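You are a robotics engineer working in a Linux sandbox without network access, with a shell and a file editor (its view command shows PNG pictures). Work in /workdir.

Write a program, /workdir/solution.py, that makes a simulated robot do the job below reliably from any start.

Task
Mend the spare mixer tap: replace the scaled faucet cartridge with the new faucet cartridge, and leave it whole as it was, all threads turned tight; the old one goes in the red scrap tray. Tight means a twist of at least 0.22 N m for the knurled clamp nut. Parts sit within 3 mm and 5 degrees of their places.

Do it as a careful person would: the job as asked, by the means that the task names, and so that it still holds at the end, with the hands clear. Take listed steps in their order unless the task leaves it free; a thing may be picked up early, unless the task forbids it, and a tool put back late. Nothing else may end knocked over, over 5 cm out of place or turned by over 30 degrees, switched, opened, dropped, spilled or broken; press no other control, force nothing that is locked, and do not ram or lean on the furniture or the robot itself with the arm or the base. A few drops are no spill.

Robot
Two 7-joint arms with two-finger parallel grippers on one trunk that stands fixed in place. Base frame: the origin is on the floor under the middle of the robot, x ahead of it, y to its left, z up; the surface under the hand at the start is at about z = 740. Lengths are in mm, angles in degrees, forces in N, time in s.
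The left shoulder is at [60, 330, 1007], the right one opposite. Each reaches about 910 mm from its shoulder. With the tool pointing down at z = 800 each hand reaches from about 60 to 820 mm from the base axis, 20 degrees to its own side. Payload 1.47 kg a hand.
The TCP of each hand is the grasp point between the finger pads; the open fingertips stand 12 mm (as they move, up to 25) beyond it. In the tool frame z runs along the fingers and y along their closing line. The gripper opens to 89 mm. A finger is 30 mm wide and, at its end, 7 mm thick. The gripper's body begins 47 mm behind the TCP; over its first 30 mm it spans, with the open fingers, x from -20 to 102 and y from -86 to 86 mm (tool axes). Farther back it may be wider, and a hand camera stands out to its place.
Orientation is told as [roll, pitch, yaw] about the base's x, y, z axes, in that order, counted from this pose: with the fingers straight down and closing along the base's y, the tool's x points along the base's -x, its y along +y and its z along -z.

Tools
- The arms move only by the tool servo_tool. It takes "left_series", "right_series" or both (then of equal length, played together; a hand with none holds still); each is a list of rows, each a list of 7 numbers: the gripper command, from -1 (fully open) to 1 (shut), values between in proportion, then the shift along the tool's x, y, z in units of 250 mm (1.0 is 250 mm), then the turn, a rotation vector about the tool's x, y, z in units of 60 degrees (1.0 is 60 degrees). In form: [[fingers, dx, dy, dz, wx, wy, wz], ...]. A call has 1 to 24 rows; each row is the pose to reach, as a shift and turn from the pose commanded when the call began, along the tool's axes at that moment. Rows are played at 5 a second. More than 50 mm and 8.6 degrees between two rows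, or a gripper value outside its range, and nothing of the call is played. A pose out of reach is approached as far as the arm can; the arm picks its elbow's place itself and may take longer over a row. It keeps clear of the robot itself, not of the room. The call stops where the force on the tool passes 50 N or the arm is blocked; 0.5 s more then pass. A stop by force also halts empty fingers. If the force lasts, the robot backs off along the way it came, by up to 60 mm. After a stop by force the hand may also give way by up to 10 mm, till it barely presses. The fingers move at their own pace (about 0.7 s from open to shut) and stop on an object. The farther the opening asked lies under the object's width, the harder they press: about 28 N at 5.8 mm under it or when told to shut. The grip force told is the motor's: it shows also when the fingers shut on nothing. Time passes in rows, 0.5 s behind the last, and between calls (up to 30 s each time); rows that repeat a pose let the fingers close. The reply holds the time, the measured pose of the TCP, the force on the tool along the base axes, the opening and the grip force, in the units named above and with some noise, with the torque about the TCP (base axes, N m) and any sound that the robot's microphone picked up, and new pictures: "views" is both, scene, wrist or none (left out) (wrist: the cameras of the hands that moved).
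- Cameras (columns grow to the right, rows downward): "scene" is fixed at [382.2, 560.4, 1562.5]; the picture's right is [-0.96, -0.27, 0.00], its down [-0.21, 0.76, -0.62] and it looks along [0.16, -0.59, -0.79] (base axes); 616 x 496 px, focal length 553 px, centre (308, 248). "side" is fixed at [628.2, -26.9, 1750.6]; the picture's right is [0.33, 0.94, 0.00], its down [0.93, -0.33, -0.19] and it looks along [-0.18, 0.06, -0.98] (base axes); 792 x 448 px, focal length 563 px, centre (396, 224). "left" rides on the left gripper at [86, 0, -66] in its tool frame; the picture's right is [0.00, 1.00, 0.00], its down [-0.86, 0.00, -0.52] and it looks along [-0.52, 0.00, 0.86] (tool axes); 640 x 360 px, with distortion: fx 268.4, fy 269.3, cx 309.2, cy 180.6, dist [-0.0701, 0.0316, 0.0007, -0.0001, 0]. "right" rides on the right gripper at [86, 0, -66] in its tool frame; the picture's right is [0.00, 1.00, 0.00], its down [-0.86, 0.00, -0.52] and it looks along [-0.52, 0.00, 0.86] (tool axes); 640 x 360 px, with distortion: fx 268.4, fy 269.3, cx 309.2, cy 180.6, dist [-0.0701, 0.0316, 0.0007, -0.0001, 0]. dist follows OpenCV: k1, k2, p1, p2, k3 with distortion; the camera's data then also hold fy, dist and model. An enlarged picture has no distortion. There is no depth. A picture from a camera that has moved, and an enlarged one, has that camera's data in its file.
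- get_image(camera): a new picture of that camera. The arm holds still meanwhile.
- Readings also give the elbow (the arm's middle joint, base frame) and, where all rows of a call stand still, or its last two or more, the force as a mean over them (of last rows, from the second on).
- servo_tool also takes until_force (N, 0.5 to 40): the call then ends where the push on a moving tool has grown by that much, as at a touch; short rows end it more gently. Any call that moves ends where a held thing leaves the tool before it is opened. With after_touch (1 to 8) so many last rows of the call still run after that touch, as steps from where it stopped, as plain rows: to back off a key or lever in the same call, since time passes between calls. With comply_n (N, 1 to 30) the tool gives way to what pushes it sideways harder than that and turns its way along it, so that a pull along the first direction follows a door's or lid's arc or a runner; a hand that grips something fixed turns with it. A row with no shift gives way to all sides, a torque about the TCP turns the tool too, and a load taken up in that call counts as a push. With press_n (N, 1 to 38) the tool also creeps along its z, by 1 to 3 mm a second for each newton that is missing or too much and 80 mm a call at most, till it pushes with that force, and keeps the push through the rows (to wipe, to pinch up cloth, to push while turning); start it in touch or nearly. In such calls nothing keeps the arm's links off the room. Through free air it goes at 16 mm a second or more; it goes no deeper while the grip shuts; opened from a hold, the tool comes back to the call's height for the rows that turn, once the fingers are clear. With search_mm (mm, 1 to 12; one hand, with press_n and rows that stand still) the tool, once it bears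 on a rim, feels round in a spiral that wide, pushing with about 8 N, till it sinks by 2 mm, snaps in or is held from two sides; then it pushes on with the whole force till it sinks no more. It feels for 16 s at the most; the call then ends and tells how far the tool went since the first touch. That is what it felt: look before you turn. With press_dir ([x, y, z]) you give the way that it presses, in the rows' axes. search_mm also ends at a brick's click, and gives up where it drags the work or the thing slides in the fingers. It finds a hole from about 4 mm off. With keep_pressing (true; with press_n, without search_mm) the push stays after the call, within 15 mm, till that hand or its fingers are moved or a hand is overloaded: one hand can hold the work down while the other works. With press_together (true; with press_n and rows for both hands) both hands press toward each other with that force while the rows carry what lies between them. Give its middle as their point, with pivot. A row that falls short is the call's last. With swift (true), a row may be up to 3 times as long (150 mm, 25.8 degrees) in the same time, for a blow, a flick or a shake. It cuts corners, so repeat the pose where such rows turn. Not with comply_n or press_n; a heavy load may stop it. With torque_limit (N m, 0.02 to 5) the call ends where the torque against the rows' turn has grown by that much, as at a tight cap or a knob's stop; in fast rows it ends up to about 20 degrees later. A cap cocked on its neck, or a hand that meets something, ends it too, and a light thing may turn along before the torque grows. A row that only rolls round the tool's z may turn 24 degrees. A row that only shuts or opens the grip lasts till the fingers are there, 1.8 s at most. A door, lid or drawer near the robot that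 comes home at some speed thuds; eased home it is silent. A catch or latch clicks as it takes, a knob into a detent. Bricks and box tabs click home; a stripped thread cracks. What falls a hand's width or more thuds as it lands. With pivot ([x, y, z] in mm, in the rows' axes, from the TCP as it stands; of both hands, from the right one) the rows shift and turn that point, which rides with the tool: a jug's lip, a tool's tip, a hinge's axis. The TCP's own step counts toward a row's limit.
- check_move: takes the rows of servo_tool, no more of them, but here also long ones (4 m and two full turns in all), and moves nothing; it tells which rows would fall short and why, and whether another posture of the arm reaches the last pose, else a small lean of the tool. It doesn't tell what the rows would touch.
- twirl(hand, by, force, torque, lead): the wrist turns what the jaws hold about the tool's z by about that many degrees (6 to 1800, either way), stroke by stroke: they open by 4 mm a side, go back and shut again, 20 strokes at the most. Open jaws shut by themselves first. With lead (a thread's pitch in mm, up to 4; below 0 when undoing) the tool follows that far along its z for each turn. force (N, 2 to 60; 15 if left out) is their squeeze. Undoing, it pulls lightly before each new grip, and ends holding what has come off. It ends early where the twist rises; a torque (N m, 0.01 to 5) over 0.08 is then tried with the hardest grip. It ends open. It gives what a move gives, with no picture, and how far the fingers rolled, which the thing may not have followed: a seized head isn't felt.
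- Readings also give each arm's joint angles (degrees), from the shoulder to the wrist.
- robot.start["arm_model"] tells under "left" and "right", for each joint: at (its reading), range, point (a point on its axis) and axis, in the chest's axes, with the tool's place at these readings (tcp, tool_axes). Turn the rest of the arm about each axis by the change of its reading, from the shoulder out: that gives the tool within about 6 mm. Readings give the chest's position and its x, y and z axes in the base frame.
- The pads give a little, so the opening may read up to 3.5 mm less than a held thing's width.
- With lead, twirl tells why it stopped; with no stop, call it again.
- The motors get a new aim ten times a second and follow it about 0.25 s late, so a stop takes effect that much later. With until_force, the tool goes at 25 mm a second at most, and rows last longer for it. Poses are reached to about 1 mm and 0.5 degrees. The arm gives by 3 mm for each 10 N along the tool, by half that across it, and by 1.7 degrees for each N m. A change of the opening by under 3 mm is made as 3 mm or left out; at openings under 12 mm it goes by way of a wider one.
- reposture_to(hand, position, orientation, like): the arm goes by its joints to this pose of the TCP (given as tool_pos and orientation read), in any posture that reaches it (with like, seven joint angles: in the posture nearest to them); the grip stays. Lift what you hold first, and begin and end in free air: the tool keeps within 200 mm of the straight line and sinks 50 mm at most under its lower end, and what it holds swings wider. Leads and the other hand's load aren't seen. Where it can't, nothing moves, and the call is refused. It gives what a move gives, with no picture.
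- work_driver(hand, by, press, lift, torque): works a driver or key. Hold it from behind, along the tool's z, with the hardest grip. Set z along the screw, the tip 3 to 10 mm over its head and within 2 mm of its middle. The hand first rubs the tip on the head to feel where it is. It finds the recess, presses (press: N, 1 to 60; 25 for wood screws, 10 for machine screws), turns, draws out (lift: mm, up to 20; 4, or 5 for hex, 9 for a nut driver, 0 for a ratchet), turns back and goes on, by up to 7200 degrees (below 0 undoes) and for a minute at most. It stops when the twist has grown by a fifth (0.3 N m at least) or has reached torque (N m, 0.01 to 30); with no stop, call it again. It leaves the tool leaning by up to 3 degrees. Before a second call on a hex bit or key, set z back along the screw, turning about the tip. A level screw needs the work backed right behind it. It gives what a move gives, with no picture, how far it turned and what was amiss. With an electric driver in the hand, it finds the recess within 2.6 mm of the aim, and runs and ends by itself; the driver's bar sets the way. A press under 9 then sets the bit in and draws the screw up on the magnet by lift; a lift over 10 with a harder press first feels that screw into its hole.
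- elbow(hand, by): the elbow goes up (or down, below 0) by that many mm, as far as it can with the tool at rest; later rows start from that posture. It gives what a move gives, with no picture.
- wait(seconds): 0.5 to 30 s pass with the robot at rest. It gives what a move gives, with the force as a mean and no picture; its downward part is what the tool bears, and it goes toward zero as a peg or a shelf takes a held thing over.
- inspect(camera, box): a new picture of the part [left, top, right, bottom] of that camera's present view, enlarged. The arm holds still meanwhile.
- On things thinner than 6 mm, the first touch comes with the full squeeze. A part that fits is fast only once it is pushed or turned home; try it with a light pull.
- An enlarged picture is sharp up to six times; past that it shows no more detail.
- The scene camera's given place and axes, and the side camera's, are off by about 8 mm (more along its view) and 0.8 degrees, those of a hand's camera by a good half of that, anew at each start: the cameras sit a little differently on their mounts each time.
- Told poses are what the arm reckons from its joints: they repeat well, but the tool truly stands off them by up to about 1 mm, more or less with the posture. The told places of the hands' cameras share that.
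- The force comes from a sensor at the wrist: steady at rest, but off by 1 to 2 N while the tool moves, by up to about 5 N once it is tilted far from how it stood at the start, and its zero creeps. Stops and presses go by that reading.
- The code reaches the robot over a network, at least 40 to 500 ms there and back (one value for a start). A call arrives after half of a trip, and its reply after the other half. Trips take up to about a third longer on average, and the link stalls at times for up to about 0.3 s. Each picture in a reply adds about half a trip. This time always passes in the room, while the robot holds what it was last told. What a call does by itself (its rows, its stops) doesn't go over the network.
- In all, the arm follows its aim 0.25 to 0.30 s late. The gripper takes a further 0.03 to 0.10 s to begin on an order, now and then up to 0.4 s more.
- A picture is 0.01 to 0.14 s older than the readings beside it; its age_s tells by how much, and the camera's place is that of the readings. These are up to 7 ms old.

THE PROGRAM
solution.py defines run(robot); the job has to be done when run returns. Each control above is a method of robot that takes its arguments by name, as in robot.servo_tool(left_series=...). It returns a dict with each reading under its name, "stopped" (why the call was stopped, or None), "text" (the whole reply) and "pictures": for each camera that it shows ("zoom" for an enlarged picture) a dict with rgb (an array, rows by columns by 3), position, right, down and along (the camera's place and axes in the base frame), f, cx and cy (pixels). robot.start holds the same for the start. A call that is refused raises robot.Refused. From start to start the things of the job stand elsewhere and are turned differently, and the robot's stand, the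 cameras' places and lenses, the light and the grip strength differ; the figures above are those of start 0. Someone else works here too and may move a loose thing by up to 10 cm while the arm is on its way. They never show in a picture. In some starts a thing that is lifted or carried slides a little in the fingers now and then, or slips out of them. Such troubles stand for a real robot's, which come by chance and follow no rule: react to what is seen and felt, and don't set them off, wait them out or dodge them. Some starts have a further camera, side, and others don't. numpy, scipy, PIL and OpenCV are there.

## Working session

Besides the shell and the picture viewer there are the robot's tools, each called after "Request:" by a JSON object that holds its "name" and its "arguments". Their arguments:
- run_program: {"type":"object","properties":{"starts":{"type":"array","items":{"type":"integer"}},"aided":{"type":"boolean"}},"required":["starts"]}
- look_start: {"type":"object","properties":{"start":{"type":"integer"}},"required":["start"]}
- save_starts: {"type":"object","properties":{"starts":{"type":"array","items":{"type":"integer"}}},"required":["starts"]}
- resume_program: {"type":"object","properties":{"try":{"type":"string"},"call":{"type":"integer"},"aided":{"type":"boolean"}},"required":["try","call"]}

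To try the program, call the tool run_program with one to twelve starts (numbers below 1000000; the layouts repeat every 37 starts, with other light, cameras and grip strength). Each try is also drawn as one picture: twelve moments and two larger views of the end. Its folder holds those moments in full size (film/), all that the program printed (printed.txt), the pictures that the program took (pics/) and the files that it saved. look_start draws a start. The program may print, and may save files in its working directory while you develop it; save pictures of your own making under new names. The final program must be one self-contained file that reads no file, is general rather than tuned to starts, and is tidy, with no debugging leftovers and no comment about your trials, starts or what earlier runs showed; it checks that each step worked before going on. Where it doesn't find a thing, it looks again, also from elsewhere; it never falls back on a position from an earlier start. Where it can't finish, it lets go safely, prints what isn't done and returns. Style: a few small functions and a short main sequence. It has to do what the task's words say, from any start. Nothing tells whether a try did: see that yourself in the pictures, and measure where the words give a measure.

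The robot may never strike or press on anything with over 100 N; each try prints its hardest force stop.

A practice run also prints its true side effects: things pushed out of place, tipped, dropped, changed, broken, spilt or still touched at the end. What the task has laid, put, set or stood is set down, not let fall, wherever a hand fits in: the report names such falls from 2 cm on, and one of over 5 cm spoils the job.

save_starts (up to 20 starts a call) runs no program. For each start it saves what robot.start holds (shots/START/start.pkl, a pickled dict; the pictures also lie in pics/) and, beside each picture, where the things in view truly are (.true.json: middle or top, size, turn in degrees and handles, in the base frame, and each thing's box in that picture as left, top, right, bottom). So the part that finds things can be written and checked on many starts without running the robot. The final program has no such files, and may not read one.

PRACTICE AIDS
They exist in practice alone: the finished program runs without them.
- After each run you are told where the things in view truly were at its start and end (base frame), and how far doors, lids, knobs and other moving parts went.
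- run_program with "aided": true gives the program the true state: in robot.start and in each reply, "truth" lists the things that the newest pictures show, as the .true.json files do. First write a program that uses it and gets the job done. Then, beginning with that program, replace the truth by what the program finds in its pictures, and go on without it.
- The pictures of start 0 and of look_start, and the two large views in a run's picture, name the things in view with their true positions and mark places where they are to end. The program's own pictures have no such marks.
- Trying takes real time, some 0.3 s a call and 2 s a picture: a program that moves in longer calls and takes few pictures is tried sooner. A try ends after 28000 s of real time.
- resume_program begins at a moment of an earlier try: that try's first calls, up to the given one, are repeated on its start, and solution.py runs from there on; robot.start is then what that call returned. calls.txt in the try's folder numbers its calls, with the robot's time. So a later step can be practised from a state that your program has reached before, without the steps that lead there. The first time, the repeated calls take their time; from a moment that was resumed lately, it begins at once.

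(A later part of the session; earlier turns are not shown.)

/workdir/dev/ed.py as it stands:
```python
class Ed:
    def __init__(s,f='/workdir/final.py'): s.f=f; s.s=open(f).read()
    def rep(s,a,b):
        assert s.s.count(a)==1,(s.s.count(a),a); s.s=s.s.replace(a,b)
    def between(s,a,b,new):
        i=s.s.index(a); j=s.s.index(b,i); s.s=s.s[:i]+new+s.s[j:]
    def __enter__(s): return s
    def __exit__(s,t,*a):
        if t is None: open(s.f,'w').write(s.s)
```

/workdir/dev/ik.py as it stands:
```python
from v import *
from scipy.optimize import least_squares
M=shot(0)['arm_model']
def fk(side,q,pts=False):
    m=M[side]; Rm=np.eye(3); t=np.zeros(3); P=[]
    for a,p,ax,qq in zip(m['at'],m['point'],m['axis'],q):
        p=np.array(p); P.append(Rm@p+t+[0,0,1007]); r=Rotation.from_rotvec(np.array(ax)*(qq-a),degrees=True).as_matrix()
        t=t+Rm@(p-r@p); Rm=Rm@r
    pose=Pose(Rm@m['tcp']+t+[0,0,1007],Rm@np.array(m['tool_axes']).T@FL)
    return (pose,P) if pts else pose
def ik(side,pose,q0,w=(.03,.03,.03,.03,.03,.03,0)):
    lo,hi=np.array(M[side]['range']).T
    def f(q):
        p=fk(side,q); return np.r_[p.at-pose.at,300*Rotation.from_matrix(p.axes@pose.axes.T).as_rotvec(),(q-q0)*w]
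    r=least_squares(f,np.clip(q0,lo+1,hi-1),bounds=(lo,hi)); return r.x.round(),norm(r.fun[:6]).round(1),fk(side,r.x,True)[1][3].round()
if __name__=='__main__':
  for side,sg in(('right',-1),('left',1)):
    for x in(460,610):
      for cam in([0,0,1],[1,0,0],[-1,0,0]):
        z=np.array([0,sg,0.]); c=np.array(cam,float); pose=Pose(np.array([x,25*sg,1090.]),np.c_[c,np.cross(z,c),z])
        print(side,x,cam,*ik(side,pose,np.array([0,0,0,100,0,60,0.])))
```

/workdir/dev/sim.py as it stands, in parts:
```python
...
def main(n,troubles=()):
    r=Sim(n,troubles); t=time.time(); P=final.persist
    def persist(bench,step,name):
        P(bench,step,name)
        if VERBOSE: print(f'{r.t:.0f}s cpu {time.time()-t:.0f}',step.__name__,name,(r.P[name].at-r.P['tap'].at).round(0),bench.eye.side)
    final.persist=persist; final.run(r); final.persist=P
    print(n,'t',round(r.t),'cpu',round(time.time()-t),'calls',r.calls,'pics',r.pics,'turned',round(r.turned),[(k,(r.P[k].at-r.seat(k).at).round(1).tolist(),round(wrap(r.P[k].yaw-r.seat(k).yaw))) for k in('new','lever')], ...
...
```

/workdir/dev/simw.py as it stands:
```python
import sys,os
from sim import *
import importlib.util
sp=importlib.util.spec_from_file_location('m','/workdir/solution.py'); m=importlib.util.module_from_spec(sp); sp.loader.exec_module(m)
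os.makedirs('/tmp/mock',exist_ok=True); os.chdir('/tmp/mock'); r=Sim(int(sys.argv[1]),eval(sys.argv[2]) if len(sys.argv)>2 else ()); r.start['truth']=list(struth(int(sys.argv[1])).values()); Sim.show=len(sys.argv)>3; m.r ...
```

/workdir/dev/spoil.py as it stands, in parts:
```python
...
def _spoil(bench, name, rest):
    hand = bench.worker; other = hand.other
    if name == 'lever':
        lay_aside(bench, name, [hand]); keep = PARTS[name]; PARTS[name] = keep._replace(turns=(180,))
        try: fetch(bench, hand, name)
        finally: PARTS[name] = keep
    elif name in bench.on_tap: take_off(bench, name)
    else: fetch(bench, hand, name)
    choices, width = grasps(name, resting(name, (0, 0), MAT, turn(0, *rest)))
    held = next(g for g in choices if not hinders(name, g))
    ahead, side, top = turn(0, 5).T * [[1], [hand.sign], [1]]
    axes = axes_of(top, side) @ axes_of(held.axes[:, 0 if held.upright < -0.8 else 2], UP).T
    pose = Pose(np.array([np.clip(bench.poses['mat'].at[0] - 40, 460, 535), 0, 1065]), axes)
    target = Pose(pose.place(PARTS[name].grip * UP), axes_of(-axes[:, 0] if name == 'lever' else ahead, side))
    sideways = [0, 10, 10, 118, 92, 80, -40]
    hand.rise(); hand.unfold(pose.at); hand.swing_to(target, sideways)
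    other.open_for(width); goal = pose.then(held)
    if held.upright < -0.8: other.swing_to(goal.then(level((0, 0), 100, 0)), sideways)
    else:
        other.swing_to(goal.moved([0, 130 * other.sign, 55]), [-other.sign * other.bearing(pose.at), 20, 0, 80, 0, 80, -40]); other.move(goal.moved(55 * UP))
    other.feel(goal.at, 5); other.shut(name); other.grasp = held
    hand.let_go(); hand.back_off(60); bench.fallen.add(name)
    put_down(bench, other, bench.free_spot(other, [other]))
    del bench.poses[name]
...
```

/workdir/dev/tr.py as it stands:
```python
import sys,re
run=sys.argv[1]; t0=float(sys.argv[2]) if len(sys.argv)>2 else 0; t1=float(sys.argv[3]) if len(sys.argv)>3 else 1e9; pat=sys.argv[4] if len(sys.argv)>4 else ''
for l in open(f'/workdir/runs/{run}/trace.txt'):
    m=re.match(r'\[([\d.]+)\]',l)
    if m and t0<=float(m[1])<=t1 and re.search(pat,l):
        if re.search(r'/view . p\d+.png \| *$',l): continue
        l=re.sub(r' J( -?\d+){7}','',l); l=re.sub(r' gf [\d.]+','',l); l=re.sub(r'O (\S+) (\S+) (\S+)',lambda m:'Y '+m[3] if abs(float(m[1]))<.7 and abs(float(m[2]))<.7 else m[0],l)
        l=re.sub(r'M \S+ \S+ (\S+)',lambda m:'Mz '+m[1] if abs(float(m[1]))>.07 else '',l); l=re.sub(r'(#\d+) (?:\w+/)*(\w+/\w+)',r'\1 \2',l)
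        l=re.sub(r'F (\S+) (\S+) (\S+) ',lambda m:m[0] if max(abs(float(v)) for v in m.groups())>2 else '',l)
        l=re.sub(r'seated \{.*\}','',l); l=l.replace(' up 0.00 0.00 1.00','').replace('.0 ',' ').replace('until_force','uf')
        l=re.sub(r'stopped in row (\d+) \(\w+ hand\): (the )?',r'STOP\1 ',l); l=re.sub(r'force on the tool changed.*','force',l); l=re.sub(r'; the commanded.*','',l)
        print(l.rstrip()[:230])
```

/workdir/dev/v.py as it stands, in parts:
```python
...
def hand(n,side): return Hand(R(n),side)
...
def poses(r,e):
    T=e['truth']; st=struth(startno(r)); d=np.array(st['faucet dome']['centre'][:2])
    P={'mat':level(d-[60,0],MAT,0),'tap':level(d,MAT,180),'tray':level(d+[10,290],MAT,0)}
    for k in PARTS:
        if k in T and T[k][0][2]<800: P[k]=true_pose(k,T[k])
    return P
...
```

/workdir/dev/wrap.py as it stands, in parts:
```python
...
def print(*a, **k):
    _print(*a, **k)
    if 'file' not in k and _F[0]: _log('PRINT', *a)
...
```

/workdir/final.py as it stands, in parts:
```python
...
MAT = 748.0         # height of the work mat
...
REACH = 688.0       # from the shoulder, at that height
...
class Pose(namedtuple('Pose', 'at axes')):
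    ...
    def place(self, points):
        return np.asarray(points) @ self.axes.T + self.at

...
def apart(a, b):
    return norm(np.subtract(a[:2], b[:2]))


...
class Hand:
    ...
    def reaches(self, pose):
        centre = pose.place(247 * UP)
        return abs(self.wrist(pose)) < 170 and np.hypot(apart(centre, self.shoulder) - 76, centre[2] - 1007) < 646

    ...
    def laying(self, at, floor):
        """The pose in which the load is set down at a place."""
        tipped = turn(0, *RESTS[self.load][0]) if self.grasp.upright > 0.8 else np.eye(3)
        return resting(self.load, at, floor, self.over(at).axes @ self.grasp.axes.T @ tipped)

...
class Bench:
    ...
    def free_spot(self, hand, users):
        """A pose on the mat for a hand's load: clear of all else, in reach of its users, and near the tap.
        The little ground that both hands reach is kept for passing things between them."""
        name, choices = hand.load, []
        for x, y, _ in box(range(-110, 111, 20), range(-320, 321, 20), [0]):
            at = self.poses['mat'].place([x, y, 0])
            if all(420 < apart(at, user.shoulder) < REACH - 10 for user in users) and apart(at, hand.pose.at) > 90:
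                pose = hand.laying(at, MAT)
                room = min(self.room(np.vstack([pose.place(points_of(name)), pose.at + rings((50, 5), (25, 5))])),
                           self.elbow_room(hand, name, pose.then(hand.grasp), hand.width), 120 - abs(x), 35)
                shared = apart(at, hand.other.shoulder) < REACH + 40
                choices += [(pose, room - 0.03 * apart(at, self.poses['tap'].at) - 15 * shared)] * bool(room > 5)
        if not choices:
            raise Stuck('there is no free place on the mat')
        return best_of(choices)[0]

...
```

```bash
cd /workdir/dev && python - <<'EOF'
from ed import Ed
with Ed() as e:
    e.rep("460, 535), 0, 1065])","460, 505), 0, 1060])")
with Ed('/workdir/dev/spoil.py') as e:
    e.rep("460, 535), 0, 1065])","460, 505), 0, 1060])")
import ik; print(ik.M['right']['range'])
EOF
cd .. && cat final.py dev/wrap.py dev/spoil.py > solution.py && cd tmp && python ../dev/simw.py 19 '[]' | cut -c1-170; awk '/EXPERIMENT lever/,/SPOILT lever/' /tmp/mock/trace.txt | cut -c1-150 | grep -v "view . p" | head -50
```

```text
[[-175.0, 175.0], [-116.0, 118.0], [-175.0, 175.0], [-3.0, 181.0], [-175.0, 175.0], [-95.0, 178.0], [-175.0, 175.0]]
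EXPERIMENT new (90, 0)
SPOILT new
RIGHTED new
EXPERIMENT lever (0, 90)
OUT OF REACH right [482.62561985 161.58899559 848.91673118]
OUT OF REACH right [482.62561985 161.58899559 848.91673118]
SPOILT lever
RIGHTED lever
EXPERIMENT dome (180, 0)
SPOILT dome
RIGHTED dome
time 675.5000000000049
[269.6] PRINT EXPERIMENT lever (0, 90)
[273.3] #150 locate/look/travel/move l 11  P 658.1 30.0 970.0 O -0.0 -0.0 3.4 F 0.0 0.0 0.0 M 0.00 0.00 0.00 gap 36.0 gf 0 J 0 20 0 0 0 0 0 | 
[273.3]   > spot tap True p33 658.1 30.0 748.0 yaw 180.0 up 0.00 0.00 1.00 s1.00
[275.0] #152 lay_aside/take_off/feel_top/jaws l 1  P 658.1 30.0 970.0 O -0.0 -0.0 3.4 F 0.0 0.0 0.0 M 0.00 0.00 0.00 gap 0.0 gf 0 J 0 20 0 0 0 0 0 | 
[276.2] #153 take_off/feel_top/travel/move l 2  P 658.2 30.0 970.0 O -0.0 -0.0 0.0 F 0.0 0.0 0.0 M 0.00 0.00 0.00 gap 0.0 gf 0 J 0 20 0 0 0 0 0 | 
[278.6] #154 lay_aside/take_off/feel_top/feel l 10 until_force=4 P 658.1 30.0 940.5 O -0.0 -0.0 0.0 F 0.0 0.0 0.0 M 0.00 0.00 0.00 gap 0.0 gf 0 J 0 20
[278.6]   > feel_top lever 0.0 seated {} axis 658.1 30.0 748.0 yaw 180.0 up 0.00 0.00 1.00
[279.8] #155 lay_aside/take_off/back_off l 2  P 658.1 30.0 944.5 O -0.0 -0.0 0.0 F 0.0 0.0 0.0 M 0.00 0.00 0.00 gap 0.0 gf 0 J 0 20 0 0 0 0 0 | 
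[280.8] #156 lay_aside/take_off/open_for/jaws l 1  P 658.1 30.0 944.5 O -0.0 -0.0 0.0 F 0.0 0.0 0.0 M 0.00 0.00 0.00 gap 61.0 gf 0 J 0 20 0 0 0 0 0 | 
[283.2] #157 lay_aside/take_off/feel l 8 until_force=5 P 658.1 30.0 916.5 O -0.0 -0.0 0.0 F 0.0 0.0 0.0 M 0.00 0.00 0.00 gap 61.0 gf 0 J 0 20 0 0 0 0 
[284.2] #158 take_off/grip/shut/jaws l 1  P 658.1 30.0 916.5 O -0.0 -0.0 0.0 F 0.0 0.0 0.0 M 0.00 0.00 0.00 gap 35 gf 0 J 0 20 0 0 0 0 0 | 
[287.0] #159 lay_aside/take_off/feel l 10 until_force=25 P 658.1 30.0 956.5 O -0.0 -0.0 0.0 F 0.0 0.0 0.0 M 0.00 0.00 0.00 gap 35 gf 0 J 0 20 0 0 0 0 
[288.2] #160 put_down/travel/rise/move l 2  P 658.1 30.0 970.0 O -0.0 -0.0 0.0 F 0.0 0.0 0.0 M 0.00 0.00 0.00 gap 35 gf 0 J 0 20 0 0 0 0 0 | 
[290.6] #161 lay_aside/put_down/travel/move l 8  P 554.4 -157.3 947.6 O -0.0 -0.0 -15.7 F 0.0 0.0 0.0 M 0.00 0.00 0.00 gap 35 gf 0 J 0 20 0 0 0 0 0 | 
[292.4] #162 lay_aside/put_down/travel/move l 5  P 554.3 -157.3 848.9 O -0.0 -20.0 -15.7 F 0.0 0.0 0.0 M 0.00 0.00 0.00 gap 35 gf 0 J 0 20 0 0 0 0 0 |
[297.0] #163 lay_aside/put_down/feel l 22 until_force=4 P 554.3 -157.3 778.9 O -0.0 -20.0 -15.7 F 0.0 0.0 0.0 M 0.00 0.00 0.00 gap 35 gf 0 J 0 20 0 0 
[298.0] #164 put_down/let_go/open_for/jaws l 1  P 554.3 -157.3 778.9 O -0.0 -20.0 -15.7 F 0.0 0.0 0.0 M 0.00 0.00 0.00 gap 61.0 gf 0 J 0 20 0 0 0 0 0 
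[300.2] #165 travel/park/rise/move l 7  P 554.3 -157.3 947.8 O 0.0 -0.0 -15.7 F 0.0 0.0 0.0 M 0.00 0.00 0.00 gap 61.0 gf 0 J 0 20 0 0 0 0 0 | 
[305.2] #166 look/travel/park/move l 21  P 300.0 420.0 1020.0 O 0.0 0.0 45.0 F 0.0 0.0 0.0 M 0.00 0.00 0.00 gap 61.0 gf 0 J 0 20 0 0 0 0 0 | 
[308.6] #167 locate/look/travel/move r 13  P 563.1 -159.8 970.0 O -0.0 -0.0 -11.3 F 0.0 0.0 0.0 M 0.00 0.00 0.00 gap 61.0 gf 0 J 0 20 0 0 0 0 0 | 
[308.6]   > spot lever True p34 563.1 -159.8 754.0 yaw 164.3 up -0.34 0.00 0.94 s0.94
[308.6]   > spot lever True p35 563.1 -159.8 754.0 yaw 164.3 up -0.34 0.00 0.94 s0.94
[312.4] #170 fetch/pick_up/travel/stroke r 8  P 563.1 -159.8 970.0 O -0.0 -0.0 163.7 F 0.0 0.0 0.0 M 0.00 0.00 0.00 gap 61.0 gf 0 J 0 20 0 0 0 0 0 | 
[313.6] #171 fetch/pick_up/travel/move r 2  P 554.3 -157.3 970.0 O 0.0 -0.0 164.3 F 0.0 0.0 0.0 M 0.00 0.00 0.00 gap 61.0 gf 0 J 0 20 0 0 0 0 0 | 
[315.6] #172 fetch/pick_up/travel/move r 6  P 554.3 -157.3 823.8 O -0.0 20.0 164.3 F 0.0 0.0 0.0 M 0.00 0.00 0.00 gap 61.0 gf 0 J 0 20 0 0 0 0 0 | 
[315.6]   > verify lever p36 563.0 -159.8 754.0 yaw 164.3 up -0.34 0.00 0.94
[319.5] #174 fetch/pick_up/feel r 12 until_force=5 P 554.3 -157.3 778.9 O -0.0 20.0 164.3 F 0.0 0.0 0.0 M 0.00 0.00 0.00 gap 61.0 gf 0 J 0 20 0 0 0 0 
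[319.5]   > verify lever p37 562.9 -159.8 754.0 yaw 164.3 up -0.34 0.00 0.94
[321.2] #176 pick_up/grip/shut/jaws r 1  P 554.3 -157.3 778.9 O -0.0 20.0 164.3 F 0.0 0.0 0.0 M 0.00 0.00 0.00 gap 35 gf 0 J 0 20 0 0 0 0 0 | 
[323.4] #177 put_down/travel/rise/move r 7  P 554.3 -157.3 970.0 O -0.0 -0.0 164.3 F 0.0 0.0 0.0 M 0.00 0.00 0.00 gap 35 gf 0 J 0 20 0 0 0 0 0 | 
[325.8] #178 lay_aside/put_down/travel/stroke r 8  P 554.3 -157.3 970.0 O -0.0 -0.0 -11.9 F 0.0 0.0 0.0 M 0.00 0.00 0.00 gap 35 gf 0 J 0 20 0 0 0 0 0 
[329.0] #179 lay_aside/put_down/travel/move r 12  P 482.7 161.6 970.0 O -0.0 -0.0 18.1 F 0.0 0.0 0.0 M 0.00 0.00 0.00 gap 35 gf 0 J 0 20 0 0 0 0 0 | 
[330.8] #180 lay_aside/put_down/travel/move r 5  P 482.6 161.6 848.9 O -0.0 20.0 18.1 F 0.0 0.0 0.0 M 0.00 0.00 0.00 gap 35 gf 0 J 0 20 0 0 0 0 0 | 
[335.4] #181 fetch/lay_aside/put_down/feel r 22 until_force=4 P 482.7 161.6 778.9 O -0.0 20.0 18.1 F 0.0 0.0 0.0 M 0.00 0.00 0.00 gap 35 gf 0 J 0 20 0
[336.4] #182 put_down/let_go/open_for/jaws r 1  P 482.7 161.6 778.9 O -0.0 20.0 18.1 F 0.0 0.0 0.0 M 0.00 0.00 0.00 gap 61.0 gf 0 J 0 20 0 0 0 0 0 | 
[338.6] #183 locate/look/travel/move r 7  P 474.0 158.8 970.0 O -0.0 0.0 19.7 F 0.0 0.0 0.0 M 0.00 0.00 0.00 gap 61.0 gf 0 J 0 20 0 0 0 0 0 | 
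[338.6]   > spot lever True p38 474.2 158.8 754.0 yaw 18.1 up -0.34 0.00 0.94 s0.81
[344.1] #185 look/travel/park/move r 20  P 300.0 -420.0 1020.0 O -0.0 -0.0 -45.0 F 0.0 0.0 0.0 M 0.00 0.00 0.00 gap 61.0 gf 0 J 0 20 0 0 0 0 0 | 
[347.1] #186 locate/look/travel/move l 11  P 474.3 158.8 970.0 O -0.0 -0.0 7.6 F 0.0 0.0 0.0 M 0.00 0.00 0.00 gap 61.0 gf 0 J 0 20 0 0 0 0 0 | 
[347.1]   > spot lever True p39 474.2 158.8 754.0 yaw 18.1 up -0.34 0.00 0.94 s0.81
[350.0] #188 fetch/pick_up/travel/move l 7  P 482.8 161.6 823.9 O -0.0 20.0 18.1 F 0.0 0.0 0.0 M 0.00 0.00 0.00 gap 61.0 gf 0 J 0 20 0 0 0 0 0 | 
[350.0]   > verify lever p40 474.1 158.8 754.0 yaw 18.1 up -0.34 0.00 0.94
[353.9] #190 fetch/pick_up/feel l 12 until_force=5 P 482.7 161.6 778.9 O -0.0 20.0 18.1 F 0.0 0.0 0.0 M 0.00 0.00 0.00 gap 61.0 gf 0 J 0 20 0 0 0 0 0 
[353.9]   > verify lever p41 474.1 158.8 754.0 yaw 18.1 up -0.34 0.00 0.94
[355.6] #192 pick_up/grip/shut/jaws l 1  P 482.7 161.6 778.9 O -0.0 20.0 18.1 F 0.0 0.0 0.0 M 0.00 0.00 0.00 gap 35 gf 0 J 0 20 0 0 0 0 0 | 
[357.8] #193 rise/move l 7  P 482.7 161.6 970.0 O -0.0 -0.0 18.1 F 0.0 0.0 0.0 M 0.00 0.00 0.00 gap 35 gf 0 J 0 20 0 0 0 0 0 | 
[360.8] #194 unfold/swing_to l 0  P 509.8 -3.6 1050.0 O -0.0 -0.0 -6.6 F 0.0 0.0 0.0 M 0.00 0.00 0.00 gap 35 gf 0 J 0 20 0 0 0 0 0 | 
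[363.8] #195 swing_to l 0  P 505.0 26.5 1060.0 O 90.0 -5.0 -180.0 F 0.0 0.0 0.0 M 0.00 0.00 0.00 gap 35 gf 0 J 0 20 0 0 0 0 0 | 
[364.8] #196 open_for/jaws r 1  P 300.0 -420.0 1020.0 O -0.0 -0.0 -45.0 F 0.0 0.0 0.0 M 0.00 0.00 0.00 gap 33.0 gf 0 J 0 20 0 0 0 0 0 | 
[367.8] #197 swing_to r 0  P 441.8 -105.5 1138.3 O -0.0 5.0 0.0 F 0.0 0.0 0.0 M 0.00 0.00 0.00 gap 33.0 gf 0 J 0 20 0 0 0 0 0 | 
```

```bash
cd /workdir/dev && python - <<'EOF'
from ed import Ed
with Ed() as e:
    e.rep("centre[2] - 1007) < 646","centre[2] - 1007) < 636")
    e.rep("""            at = self.poses['mat'].place([x, y, 0])
            if all(420 < apart(at, user.shoulder) < REACH - 10 for user in users) and apart(at, hand.pose.at) > 90:
                pose = hand.laying(at, MAT)
                room""","""            pose = hand.laying(self.poses['mat'].place([x, y, 0]), MAT)
            at = pose.at
            if all(420 < apart(at, user.shoulder) < REACH - 10 for user in users) and apart(at, hand.pose.at) > 90:
                room""")
EOF
cd .. && cat final.py dev/wrap.py dev/spoil.py > solution.py && cd tmp && (python ../dev/simw.py 14 '[]' > a.txt 2>&1; python ../dev/simw.py 15 '[]' >> a.txt 2>&1 ) & (cd /workdir/dev; python -c "
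import sim; sim.VERBOSE=False
for n in (0,3,6,10,13,17): sim.main(n)") ; wait; cat /workdir/tmp/a.txt
```

```text
The tap is mended.
0 t 451 cpu 10 calls 212 pics 36 turned 1095 [('new', [0.0, -0.0, 0.0], -3), ('lever', [-0.8, -0.0, 0.0], 0)] old [ 0. -0.  4.]
The tap is mended.
3 t 461 cpu 10 calls 214 pics 34 turned 1095 [('new', [-0.0, -0.0, 0.0], 0), ('lever', [-0.1, 0.0, 0.0], 0)] old [0. 0. 4.]
The tap is mended.
6 t 464 cpu 10 calls 217 pics 36 turned 1095 [('new', [0.0, 0.0, 0.0], 1), ('lever', [-0.1, -0.0, 0.0], 0)] old [-0. -0.  4.]
The tap is mended.
10 t 426 cpu 9 calls 202 pics 33 turned 1095 [('new', [-0.0, -0.0, 0.0], -1), ('lever', [-0.2, -0.0, 0.0], 0)] old [0. 0. 4.]
The tap is mended.
13 t 471 cpu 9 calls 220 pics 36 turned 1095 [('new', [-0.0, -0.1, 0.0], 1), ('lever', [-0.2, -0.0, 0.0], 0)] old [1. 0. 4.]
The tap is mended.
17 t 456 cpu 9 calls 212 pics 34 turned 1095 [('new', [0.8, -0.0, 0.0], 0), ('lever', [-0.8, -0.0, 0.0], 0)] old [0. 0. 4.]
EXPERIMENT lever (183, 0)
SPOILT lever
RIGHTED lever
EXPERIMENT dome (90, 0)
SPOILT dome
RIGHTED dome
EXPERIMENT new (90, 0)
SPOILT new
RIGHTED new
time 566.9999999999978
EXPERIMENT lever None
EXPERIMENT dome None
EXPERIMENT nut (90, 0)
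SPOILT nut
RIGHTED nut
EXPERIMENT old (90, 0)
SPOILT old
RIGHTED old
time 475.19999999999175
```

Request:
{"name": "run_program", "arguments": {"starts": [0,1,7,13,3,10,16,17,12,19,14,15], "aided": true}}

```text
start 0: the program ran to its end; ended at 493 s after 281 calls; force stops 0; side effects: none; picture: runs/011_start0/film.png
truly, at the start (base frame, mm): new faucet cartridge middle [450.0, -236.0, 784.0], turned 171.0 degrees; faucet dome middle [558.0, -20.0, 869.0], turned -90.0 degrees; spare faucet lever middle [524.0, -20.0, 906.0], turned -90.0 degrees; scrap top [568.0, 270.0, 752.0], turned -90.0 degrees; spare mixer tap middle [523.0, -20.0, 807.0], turned -90.0 degrees; faucet board middle [498.0, -20.0, 744.0], turned -90.0 degrees
truly, at the end (base frame, mm): new faucet cartridge middle [560.0, -20.0, 868.0], turned -90.0 degrees; faucet dome middle [558.0, -20.0, 869.0], turned 93.0 degrees; spare faucet lever middle [524.0, -20.0, 906.0], turned -90.0 degrees; scaled faucet cartridge middle [568.0, 268.0, 788.0], turned -157.0 degrees; scrap top [568.0, 270.0, 752.0], turned -90.0 degrees; red scrap tray middle [568.0, 270.0, 760.0], turned -90.0 degrees
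The tap is mended.
time 493.1

start 1: the program ran to its end; ended at 467 s after 254 calls; force stops 0; side effects: none; picture: runs/011_start1/film.png
truly, at the start (base frame, mm): new faucet cartridge middle [576.0, -382.0, 784.0], turned 80.0 degrees; faucet dome middle [558.0, -170.0, 869.0], turned -90.0 degrees; spare faucet lever middle [524.0, -170.0, 906.0], turned -90.0 degrees; scrap top [568.0, 120.0, 752.0], turned -90.0 degrees; spare mixer tap middle [523.0, -170.0, 807.0], turned -90.0 degrees; faucet board middle [498.0, -170.0, 744.0], turned -90.0 degrees; red scrap tray middle [568.0, 120.0, 760.0], turned -90.0 degrees
truly, at the end (base frame, mm): new faucet cartridge middle [561.0, -170.0, 868.0], turned -91.0 degrees; faucet dome middle [559.0, -170.0, 869.0], turned 79.0 degrees; spare faucet lever middle [525.0, -169.0, 906.0], turned -90.0 degrees; scaled faucet cartridge middle [570.0, 120.0, 788.0], turned 11.0 degrees; scrap top [568.0, 120.0, 752.0], turned -90.0 degrees; faucet board middle [498.0, -170.0, 744.0], turned -90.0 degrees; spare mixer tap middle [524.0, -170.0, 807.0], turned -90.0 degrees
The tap is mended.
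time 467.2

start 7: the program ran to its end; ended at 679 s after 367 calls; force stops 0; side effects: none; picture: runs/011_start7/film.png
truly, at the start (base frame, mm): new faucet cartridge middle [497.0, -329.0, 784.0], turned -36.0 degrees; faucet dome middle [608.0, -120.0, 869.0], turned -90.0 degrees; spare faucet lever middle [574.0, -120.0, 906.0], turned -90.0 degrees; scrap top [618.0, 170.0, 752.0], turned -90.0 degrees; spare mixer tap middle [573.0, -120.0, 807.0], turned -90.0 degrees; faucet board middle [548.0, -120.0, 744.0], turned -90.0 degrees
truly, at the end (base frame, mm): new faucet cartridge middle [610.0, -120.0, 868.0], turned -91.0 degrees; faucet dome middle [609.0, -119.0, 869.0], turned 82.0 degrees; spare faucet lever middle [575.0, -119.0, 906.0], turned -91.0 degrees; scaled faucet cartridge middle [619.0, 169.0, 788.0], turned -75.0 degrees; scrap top [618.0, 170.0, 752.0], turned -90.0 degrees
fit new: it does not go on
fit new: it does not go on
fit new: it does not go on
The tap is mended.
time 678.9

start 13: the program ran to its end; ended at 514 s after 276 calls; force stops 0; side effects: none; picture: runs/011_start13/film.png
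truly, at the start (base frame, mm): new faucet cartridge middle [710.0, -271.0, 784.0], turned -151.0 degrees; faucet dome middle [708.0, -120.0, 869.0], turned -90.0 degrees; spare faucet lever middle [674.0, -120.0, 906.0], turned -90.0 degrees; scrap top [718.0, 170.0, 752.0], turned -90.0 degrees
truly, at the end (base frame, mm): new faucet cartridge middle [710.0, -120.0, 868.0], turned -90.0 degrees; faucet dome middle [709.0, -120.0, 869.0], turned 79.0 degrees; spare faucet lever middle [675.0, -120.0, 906.0], turned -90.0 degrees; scaled faucet cartridge middle [720.0, 169.0, 788.0], turned -74.0 degrees; scrap top [718.0, 170.0, 752.0], turned -90.0 degrees
The tap is mended.
time 514.2

start 3: the program ran to its end; ended at 531 s after 283 calls; force stops 0; side effects: none; picture: runs/011_start3/film.png
truly, at the start (base frame, mm): new faucet cartridge middle [541.0, -392.0, 784.0], turned 2.0 degrees; faucet dome middle [658.0, -170.0, 869.0], turned -90.0 degrees; spare faucet lever middle [624.0, -170.0, 906.0], turned -90.0 degrees; scrap top [668.0, 120.0, 752.0], turned -90.0 degrees
truly, at the end (base frame, mm): new faucet cartridge middle [660.0, -170.0, 868.0], turned -90.0 degrees; faucet dome middle [659.0, -170.0, 869.0], turned -15.0 degrees; spare faucet lever middle [624.0, -170.0, 906.0], turned -90.0 degrees; scaled faucet cartridge middle [670.0, 119.0, 788.0], turned -79.0 degrees; scrap top [668.0, 120.0, 752.0], turned -90.0 degrees
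fit new: the fingers are empty
The tap is mended.
time 530.4

start 10: the program ran to its end; ended at 523 s after 289 calls; force stops 0; side effects: none; picture: runs/011_start10/film.png
truly, at the start (base frame, mm): new faucet cartridge middle [538.0, -146.0, 784.0], turned 1.0 degrees; faucet dome middle [658.0, 30.0, 869.0], turned -90.0 degrees; spare faucet lever middle [624.0, 30.0, 906.0], turned -90.0 degrees; scrap top [668.0, 320.0, 752.0], turned -90.0 degrees; spare mixer tap middle [623.0, 30.0, 807.0], turned -90.0 degrees; faucet board middle [598.0, 30.0, 744.0], turned -90.0 degrees
truly, at the end (base frame, mm): new faucet cartridge middle [660.0, 30.0, 868.0], turned -91.0 degrees; faucet dome middle [658.0, 30.0, 869.0], turned 92.0 degrees; spare faucet lever middle [624.0, 30.0, 906.0], turned -91.0 degrees; scaled faucet cartridge middle [669.0, 318.0, 788.0], turned -151.0 degrees; scrap top [668.0, 320.0, 752.0], turned -90.0 degrees
fit new: it does not go on
The tap is mended.
time 523.0

start 16: the program ran to its end; ended at 463 s after 266 calls; force stops 0; side effects: none; picture: runs/011_start16/film.png
truly, at the start (base frame, mm): new faucet cartridge middle [640.0, -341.0, 784.0], turned 52.0 degrees; faucet dome middle [608.0, -120.0, 869.0], turned -90.0 degrees; spare faucet lever middle [574.0, -120.0, 906.0], turned -90.0 degrees; scrap top [618.0, 170.0, 752.0], turned -90.0 degrees; red scrap tray middle [618.0, 170.0, 760.0], turned -90.0 degrees; spare mixer tap middle [573.0, -120.0, 807.0], turned -90.0 degrees; faucet board middle [548.0, -120.0, 744.0], turned -90.0 degrees
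truly, at the end (base frame, mm): new faucet cartridge middle [610.0, -119.0, 868.0], turned -90.0 degrees; knurled clamp nut middle [609.0, -120.0, 863.0], turned 100.0 degrees; faucet dome middle [609.0, -120.0, 869.0], turned 89.0 degrees; spare faucet lever middle [575.0, -119.0, 906.0], turned -90.0 degrees; scaled faucet cartridge middle [619.0, 169.0, 788.0], turned -76.0 degrees; scrap top [618.0, 170.0, 752.0], turned -90.0 degrees
remove dome: the fingers are empty
The tap is mended.
time 462.6

start 17: the program ran to its end; ended at 561 s after 266 calls; force stops 0; side effects: none; picture: runs/011_start17/film.png
truly, at the start (base frame, mm): new faucet cartridge middle [668.0, -120.0, 784.0], turned 22.0 degrees; faucet dome middle [608.0, 30.0, 869.0], turned -90.0 degrees; spare faucet lever middle [574.0, 30.0, 906.0], turned -90.0 degrees; scrap top [618.0, 320.0, 752.0], turned -90.0 degrees
truly, at the end (base frame, mm): new faucet cartridge middle [610.0, 31.0, 868.0], turned -90.0 degrees; faucet dome middle [608.0, 30.0, 869.0], turned 95.0 degrees; spare faucet lever middle [574.0, 30.0, 906.0], turned -90.0 degrees; scaled faucet cartridge middle [618.0, 321.0, 788.0], turned -61.0 degrees; scrap top [618.0, 320.0, 752.0], turned -90.0 degrees; red scrap tray middle [618.0, 320.0, 760.0], turned -90.0 degrees
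The tap is mended.
time 560.5

start 12: the program ran to its end; ended at 181 s after 89 calls; force stops 0; side effects: none; picture: runs/011_start12/film.png
truly, at the start (base frame, mm): new faucet cartridge middle [605.0, -345.0, 784.0], turned 24.0 degrees; faucet dome middle [558.0, -170.0, 869.0], turned -90.0 degrees; spare faucet lever middle [524.0, -170.0, 906.0], turned -90.0 degrees; scrap top [568.0, 120.0, 752.0], turned -90.0 degrees; spare mixer tap middle [523.0, -170.0, 807.0], turned -90.0 degrees; faucet board middle [498.0, -170.0, 744.0], turned -90.0 degrees
truly, at the end (base frame, mm): new faucet cartridge middle [605.0, -345.0, 784.0], turned 24.0 degrees; knurled clamp nut middle [494.0, 25.0, 756.0], turned 48.0 degrees; faucet dome middle [723.0, -64.0, 767.0], turned 123.0 degrees; spare faucet lever middle [416.0, 41.0, 763.0], turned 104.0 degrees; scaled faucet cartridge middle [560.0, -170.0, 868.0], turned -90.0 degrees; scrap top [568.0, 120.0, 752.0], turned -90.0 degrees; faucet board middle [498.0, -170.0, 744.0], turned -90.0 degrees; spare mixer tap middle [523.0, -170.0, 807.0], turned -90.0 degrees
EXPERIMENT lever (183, 0)
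EXPERIMENT FAILED lever the arm cannot get there: it found no way there; nothing moved
EXPERIMENT dome (180, 0)
EXPERIMENT FAILED dome the arm cannot get there: it found no way there; nothing moved
EXPERIMENT nut (180, 0)
EXPERIMENT FAILED nut the arm cannot get there: it found no way there; nothing moved
time 181.0

start 19: the program ran to its end; ended at 244 s after 132 calls; force stops 0; side effects: none; picture: runs/011_start19/film.png
truly, at the start (base frame, mm): new faucet cartridge middle [602.0, -176.0, 784.0], turned -140.0 degrees; faucet dome middle [658.0, 30.0, 869.0], turned -90.0 degrees; spare faucet lever middle [624.0, 30.0, 906.0], turned -90.0 degrees; scrap top [668.0, 320.0, 752.0], turned -90.0 degrees
truly, at the end (base frame, mm): new faucet cartridge middle [490.0, -68.0, 766.0], turned -14.0 degrees; knurled clamp nut middle [658.0, 31.0, 863.0], turned -90.0 degrees; faucet dome middle [671.0, 31.0, 885.0], turned -92.0 degrees; spare faucet lever middle [416.0, -101.0, 749.0], turned 8.0 degrees; scaled faucet cartridge middle [659.0, 31.0, 868.0], turned -90.0 degrees; scrap top [668.0, 320.0, 752.0], turned -90.0 degrees
EXPERIMENT new (90, 0)
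EXPERIMENT FAILED new the arm cannot get there: it found no way there; nothing moved
EXPERIMENT lever (0, 90)
EXPERIMENT FAILED lever the arm cannot get there: it found no way there; nothing moved
EXPERIMENT dome (180, 0)
EXPERIMENT FAILED dome the fingers are empty
time 244.1

start 14: the program ran to its end; ended at 189 s after 91 calls; force stops 0; side effects: fr dome on the floor; picture: runs/011_start14/film.png
truly, at the start (base frame, mm): new faucet cartridge middle [653.0, -223.0, 784.0], turned 9.0 degrees; faucet dome middle [658.0, -70.0, 869.0], turned -90.0 degrees; spare faucet lever middle [624.0, -70.0, 906.0], turned -90.0 degrees; scrap top [668.0, 220.0, 752.0], turned -90.0 degrees; faucet board middle [598.0, -70.0, 744.0], turned -90.0 degrees; spare mixer tap middle [623.0, -70.0, 807.0], turned -90.0 degrees
truly, at the end (base frame, mm): new faucet cartridge middle [498.0, 15.0, 784.0], turned 127.0 degrees; knurled clamp nut middle [658.0, -70.0, 863.0], turned -90.0 degrees; faucet dome middle [-531.0, 167.0, 28.0], turned -56.0 degrees; spare faucet lever middle [533.0, 13.0, 760.0], turned -174.0 degrees; scaled faucet cartridge middle [659.0, -70.0, 868.0], turned -90.0 degrees; scrap top [668.0, 220.0, 752.0], turned -90.0 degrees
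EXPERIMENT lever (183, 0)
EXPERIMENT FAILED lever the arm cannot get there: it found no way there; nothing moved
EXPERIMENT dome (90, 0)
EXPERIMENT FAILED dome the arm cannot get there: it found no way there; nothing moved
EXPERIMENT new (90, 0)
EXPERIMENT FAILED new the arm cannot get there: it found no way there; nothing moved
time 188.8

start 15: the program ran to its end; ended at 448 s after 255 calls; force stops 0; side effects: fr old was dropped, not set down; picture: runs/011_start15/film.png
truly, at the start (base frame, mm): new faucet cartridge middle [460.0, -327.0, 784.0], turned 3.0 degrees; faucet dome middle [558.0, -70.0, 869.0], turned -90.0 degrees; spare faucet lever middle [524.0, -70.0, 906.0], turned -90.0 degrees; scrap top [568.0, 220.0, 752.0], turned -90.0 degrees; spare mixer tap middle [523.0, -70.0, 807.0], turned -90.0 degrees; faucet board middle [498.0, -70.0, 744.0], turned -90.0 degrees; red scrap tray middle [568.0, 220.0, 760.0], turned -90.0 degrees
truly, at the end (base frame, mm): new faucet cartridge middle [460.0, -327.0, 784.0], turned 3.0 degrees; knurled clamp nut middle [491.0, 82.0, 756.0], turned -32.0 degrees; faucet dome middle [586.0, -389.0, 764.0], turned -36.0 degrees; spare faucet lever middle [527.0, -229.0, 757.0], turned -108.0 degrees; scaled faucet cartridge middle [362.0, 57.0, 764.0], turned 37.0 degrees; scrap top [568.0, 220.0, 752.0], turned -90.0 degrees; red scrap tray middle [568.0, 220.0, 760.0], turned -90.0 degrees
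EXPERIMENT lever None
EXPERIMENT dome None
EXPERIMENT nut (90, 0)
EXPERIMENT FAILED nut the arm cannot get there: it found no way there; nothing moved
EXPERIMENT old (90, 0)
SPOILT old
_right old: the arm cannot get there: it found no way there; nothing moved
_right old: it is not where it was
_right old: the fingers are empty
_right old: the arm cannot get there: it found no way there; nothing moved
_right old: the arm cannot get there: it found no way there; nothing moved
_right old: the arm cannot get there: it found no way there; nothing moved
_right old: the arm cannot get there: it found no way there; nothing moved
_right old: the arm cannot get there: it found no way there; nothing moved
EXPERIMENT FAILED old eight tries have failed
time 448.1
```

```bash
cd /workdir; python dev/tr.py 011_start7 0 2000 'find_lug|set_on|PRINT|verify new|spot new|new:' | cut -c1-210 | head -90
```

```text
[0.0]   > spot new True p-1 497.6 -332.4 748 yaw 0 s0.64
[242.2]   > spot new True p14 496.9 -330.5 748 yaw 0 s0.62
[243.8] #130 travel/move r 3  P 496.5 -331.3 908.6 Y -30.2  gap 36 |
[245.4] #132 rise/move r 3  P 496.2 -331.1 969.3 Y -30.2  gap 36 |
[247.1] #133 travel/stroke r 5  P 496 -330.9 969.6 Y -130.3  gap 36 |
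[248.3] #134 travel/move r 3  P 497.2 -331.3 908.4 Y -130  gap 36 |
[248.3]   > find_lug 496.9 -328.5 748 yaw 54.9
[250.0]   > verify new p17 497.4 -328.5 748 yaw 54.9
[253.4]   > verify new p18 497.8 -327.5 748 yaw 54.9
[258.9] #143 shut/jaws r 1  P 497.6 -328.2 825.4 Y -34.6  gap 10.1 |  new:498 -328 784 y-36 t1
[260.7] #144 rise/move r 6  P 498.3 -329 970.1 Y -34.6  gap 10.1 |  new:499 -328 925 y-35 t0
[263.3] #145 unfold/swing_to r 0  P 582.3 -129.5 1049.7 Y -8.9  gap 10.1 |  new:583 -128 1004 y-9 t0
[264.8] #146 travel/stroke r 4  P 582.5 -129.6 1049.9 Y -89.8  gap 10.1 |  new:584 -130 1005 y-90 t0
[267.1] #147 travel/move r 4  P 608 -119 970.4 Y -89.7  gap 10.1 |  new:609 -120 925 y-90 t1
[271.1] #148 set_on/feel r 18 uf=4 P 609.3 -118.4 913.9 Y -89.7  gap 10.1 |  new:610 -119 868 y-90 t1 STOP17 force
[272.7] #149 set_on/press r 5 press_n=8 P 609.5 -118.6 913.8 Y -89.7 F -3.4 -0.8 7.7  gap 10.1 |
[289.6] #150 set_on/press r 3 press_n=8 search_mm=6 P 608.4 -117 913.6 O 0.4 -1.6 -88.8 F -2 -9.8 7  gap 10.1 |  new:610 -119 868 y-88 t1 the right tool went since the first touch: [-1.0, 1.4, 0.0]
[289.6] PRINT fit new: it does not go on
[291.3] #151 rise/move r 3  P 605.6 -110.4 964.9 O 0.2 0.9 -87.7  gap 10.1 |  new:607 -111 919 y-88 t2
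[292.4] #152 rise/move r 2  P 608.6 -116.7 970.9 Y -88.7  gap 10.1 |  new:610 -119 925 y-89 t3
[293.9] #153 travel/stroke r 4  P 609 -116.4 970.5 Y -9  gap 10.1 |  new:611 -116 925 y-9 t3
[296.1] #154 travel/move r 8  P 499.3 -299.2 969.6 Y -26.1  gap 10.1 |  new:501 -299 924 y-26 t3
[297.6] #155 travel/move r 4  P 500.4 -297.9 895.1 Y -25.6  gap 10.1 |  new:502 -297 850 y-25 t3
[302.1] #156 put_down/feel r 22 uf=4 P 500.7 -297.8 829.8 Y -25.6  gap 10.1 |  new:502 -297 785 y-26 t3 STOP19 force
[303.3] #157 open_for/jaws r 1  P 500.6 -297.8 829.8 Y -25.6  gap 36 |  new:504 -297 784 y-26 t0
[305.2]   > spot new True p19 504.5 -300.4 748 yaw 64.1 s0.64
[311.4]   > spot new True p21 505.9 -300.3 748 yaw 64.1 s0.61
[313.1] #165 travel/move r 3  P 506 -300.5 908 Y -26.1  gap 36 |
[314.6] #167 rise/move r 3  P 506 -300.2 971.1 Y -26.1  gap 36 |
[316.3] #168 travel/stroke r 5  P 506.2 -300.3 970.6 Y -126.4  gap 36 |
[317.6] #169 travel/move r 3  P 505.9 -300.8 907.7 Y -126.1  gap 36 |
[317.6]   > find_lug 504.1 -297.5 748 yaw 65.8
[319.4]   > verify new p24 504.1 -297.5 748 yaw 65.8
[322.8]   > verify new p25 504.8 -296.3 748 yaw 65.8
[329.4] #179 shut/jaws r 1  P 504.8 -296.7 825.9 Y -24.1  gap 10.1 |  new:505 -296 784 y-25 t0
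[331.2] #180 rise/move r 6  P 505.6 -296.7 970.5 Y -24.1  gap 10.1 |  new:506 -296 929 y-25 t1
[332.8] #181 unfold/swing_to r 0  P 582.8 -128.8 1050.2 Y -9  gap 10.1 |  new:583 -128 1008 y-10 t1
[334.3] #182 travel/stroke r 4  P 582.7 -129.3 1050.1 Y -89.7  gap 10.1 |  new:584 -129 1008 y-90 t1
[335.8] #183 travel/move r 4  P 608.9 -118.9 969.8 Y -89.8  gap 10.1 |  new:610 -119 928 y-90 t0
[339.7] #184 set_on/feel r 18 uf=4 P 608.4 -118.8 915.2 Y -89.7  gap 10.1 |  new:609 -119 868 y-90 t0 STOP16 force
[341.4] #185 set_on/press r 5 press_n=8 P 608.7 -118.8 915.1 Y -89.7 F -1.6 0.1 6.9  gap 10.1 |  new:610 -119 868 y-90 t0
[358.2] #186 set_on/press r 3 press_n=8 search_mm=6 P 609 -119.8 915.2 Y -87.2 F -0.6 2.9 7.9  gap 10.1 |  new:610 -120 868 y-87 t0 the right tool went since the first touch: [0.0, -1.0, -0.2]
[358.2] PRINT fit new: it does not go on
[360.0] #187 rise/move r 3  P 607.9 -122.7 963.9 Y -87.1  gap 10.1 |  new:609 -123 917 y-87 t1
[361.1] #188 rise/move r 2  P 609.2 -119.8 970 Y -87.1  gap 10.1 |  new:610 -120 923 y-87 t0
[362.5] #189 travel/stroke r 4  P 609.2 -120.2 969.8 Y -9.4  gap 10.1 |  new:609 -119 923 y-9 t1
[364.8] #190 travel/move r 8  P 500.6 -298.5 970 Y -25.8  gap 10.1 |  new:501 -297 923 y-26 t1
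[366.2] #191 travel/move r 4  P 500.4 -298.5 895.4 Y -25.8  gap 10.1 |  new:500 -297 849 y-26 t1
[370.6] #192 put_down/feel r 22 uf=4 P 499.8 -297.9 830.9 Y -25.8  gap 10.1 |  new:500 -297 784 y-26 t1 STOP19 force
[371.7] #193 open_for/jaws r 1  P 499.8 -297.9 830.9 Y -25.8  gap 36 |  new:499 -297 784 y-26 t0
[373.5]   > spot new True p26 499.1 -298.3 748 yaw 64.1 s0.61
[381.3]   > spot new True p28 499.8 -298.8 748 yaw 64.1 s0.62
[382.9] #201 travel/move r 3  P 499.3 -298.6 908.3 Y -25.9  gap 36 |
[384.5] #203 rise/move r 3  P 499.3 -298.5 969.9 Y -25.9  gap 36 |
[386.1] #204 travel/stroke r 5  P 499.5 -298.9 969.7 Y -126.1  gap 36 |
[387.4] #205 travel/move r 3  P 499.6 -298.7 908 Y -125.8  gap 36 |
[387.4]   > find_lug 499.4 -296.5 748 yaw 65.1
[389.2]   > verify new p31 499.8 -296.5 748 yaw 65.1
[392.6]   > verify new p32 500 -295.8 748 yaw 65.1
[398.1] #214 shut/jaws r 1  P 500.1 -296.7 825.1 Y -24.7  gap 10.1 |  new:500 -295 784 y-25 t0
[399.9] #215 rise/move r 6  P 499.4 -296 970.1 Y -24.7  gap 10.1 |  new:499 -295 929 y-25 t0
[401.6] #216 unfold/swing_to r 0  P 583.1 -128.5 1049.3 Y -9.1  gap 10.1 |  new:583 -127 1008 y-10 t0
[403.0] #217 travel/stroke r 4  P 582.6 -128.9 1049.8 Y -89.6  gap 10.1 |  new:584 -129 1004 y-90 t0
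[404.5] #218 travel/move r 4  P 608.2 -118.5 969.8 Y -89.9  gap 10.1 |  new:609 -118 924 y-90 t0
[408.5] #219 set_on/feel r 18 uf=4 P 608.9 -119.3 913.9 Y -89.9  gap 10.1 |  new:610 -119 868 y-90 t0 STOP17 force
[410.2] #220 set_on/press r 5 press_n=8 P 609.2 -119.2 913.8 Y -89.9 F -2.2 -1 7.9  gap 10.1 |
[427.0] #221 set_on/press r 3 press_n=8 search_mm=6 P 608.7 -120.6 913.9 Y -86 F -1.3 5.3 8.2  gap 10.1 |  new:610 -120 868 y-86 t1 tap:573 -119 807 y-90 t0 the right tool went since the first touch: [-0.2, -1.
[427.0] PRINT fit new: it does not go on
[428.8] #222 rise/move r 3  P 608.5 -126.1 963.2 Y -85.9  gap 10.1 |  new:610 -126 917 y-86 t1
[429.8] #223 rise/move r 2  P 609.5 -120.6 970.1 Y -86  gap 10.1 |  new:611 -120 924 y-86 t1
[431.3] #224 travel/stroke r 4  P 609.2 -120.4 970.4 Y -9.6  gap 10.1 |  new:608 -119 925 y-10 t2
[433.6] #225 travel/move r 8  P 500.5 -299.1 969.6 Y -25.6  gap 10.1 |  new:500 -297 924 y-26 t1
[435.0] #226 travel/move r 4  P 500.5 -298.1 895.5 Y -26.1  gap 10.1 |  new:500 -296 850 y-26 t2
[439.4] #227 put_down/feel r 22 uf=4 P 500.2 -298.7 830 Y -26.1  gap 10.1 |  new:500 -297 784 y-26 t1 STOP19 force
[440.7] #228 open_for/jaws r 1  P 500.2 -298.7 829.9 Y -26.1  gap 36 |  new:499 -296 784 y-26 t0
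[442.6]   > spot new True p33 499.8 -298.8 748 yaw 64.1 s0.62
[448.7]   > spot new True p35 499.9 -298.6 748 yaw 64.1 s0.63
[450.3] #236 travel/move r 3  P 499.8 -298.8 908.1 Y -26  gap 36 |
[451.9] #238 rise/move r 3  P 499.5 -298.5 969.9 Y -26  gap 36 |
[453.5] #239 travel/stroke r 5  P 499.6 -298.8 969.8 Y -125.9  gap 36 |
[454.8] #240 travel/move r 3  P 500 -298.9 908.5 Y -125.7  gap 36 |
[454.8]   > find_lug 499.4 -296.2 748 yaw 64.1
[456.4]   > verify new p38 499.2 -295.7 748 yaw 64.1
[459.8]   > verify new p39 499.6 -295 748 yaw 64.1
[465.4] #249 shut/jaws r 1  P 499.4 -295.6 825.1 Y -26  gap 10.1 |  new:499 -295 784 y-26 t1
[467.3] #250 rise/move r 6  P 499.2 -295.2 970.8 Y -26  gap 10.1 |  new:500 -294 930 y-26 t0
[469.1] #251 unfold/swing_to r 0  P 582.7 -128.8 1050.1 Y -8.9  gap 10.1 |  new:583 -128 1009 y-9 t1
[470.6] #252 travel/stroke r 4  P 583.1 -129.3 1050.5 Y -89.7  gap 10.1 |  new:584 -130 1009 y-90 t0
[472.0] #253 travel/move r 4  P 607.9 -119 969.9 Y -90  gap 10.1 |  new:609 -120 928 y-90 t1
[476.3] #254 set_on/feel r 18 uf=4 P 609.1 -118.1 909.5 Y -90  gap 10.1 |  new:610 -119 868 y-90 t0 STOP18 force
```

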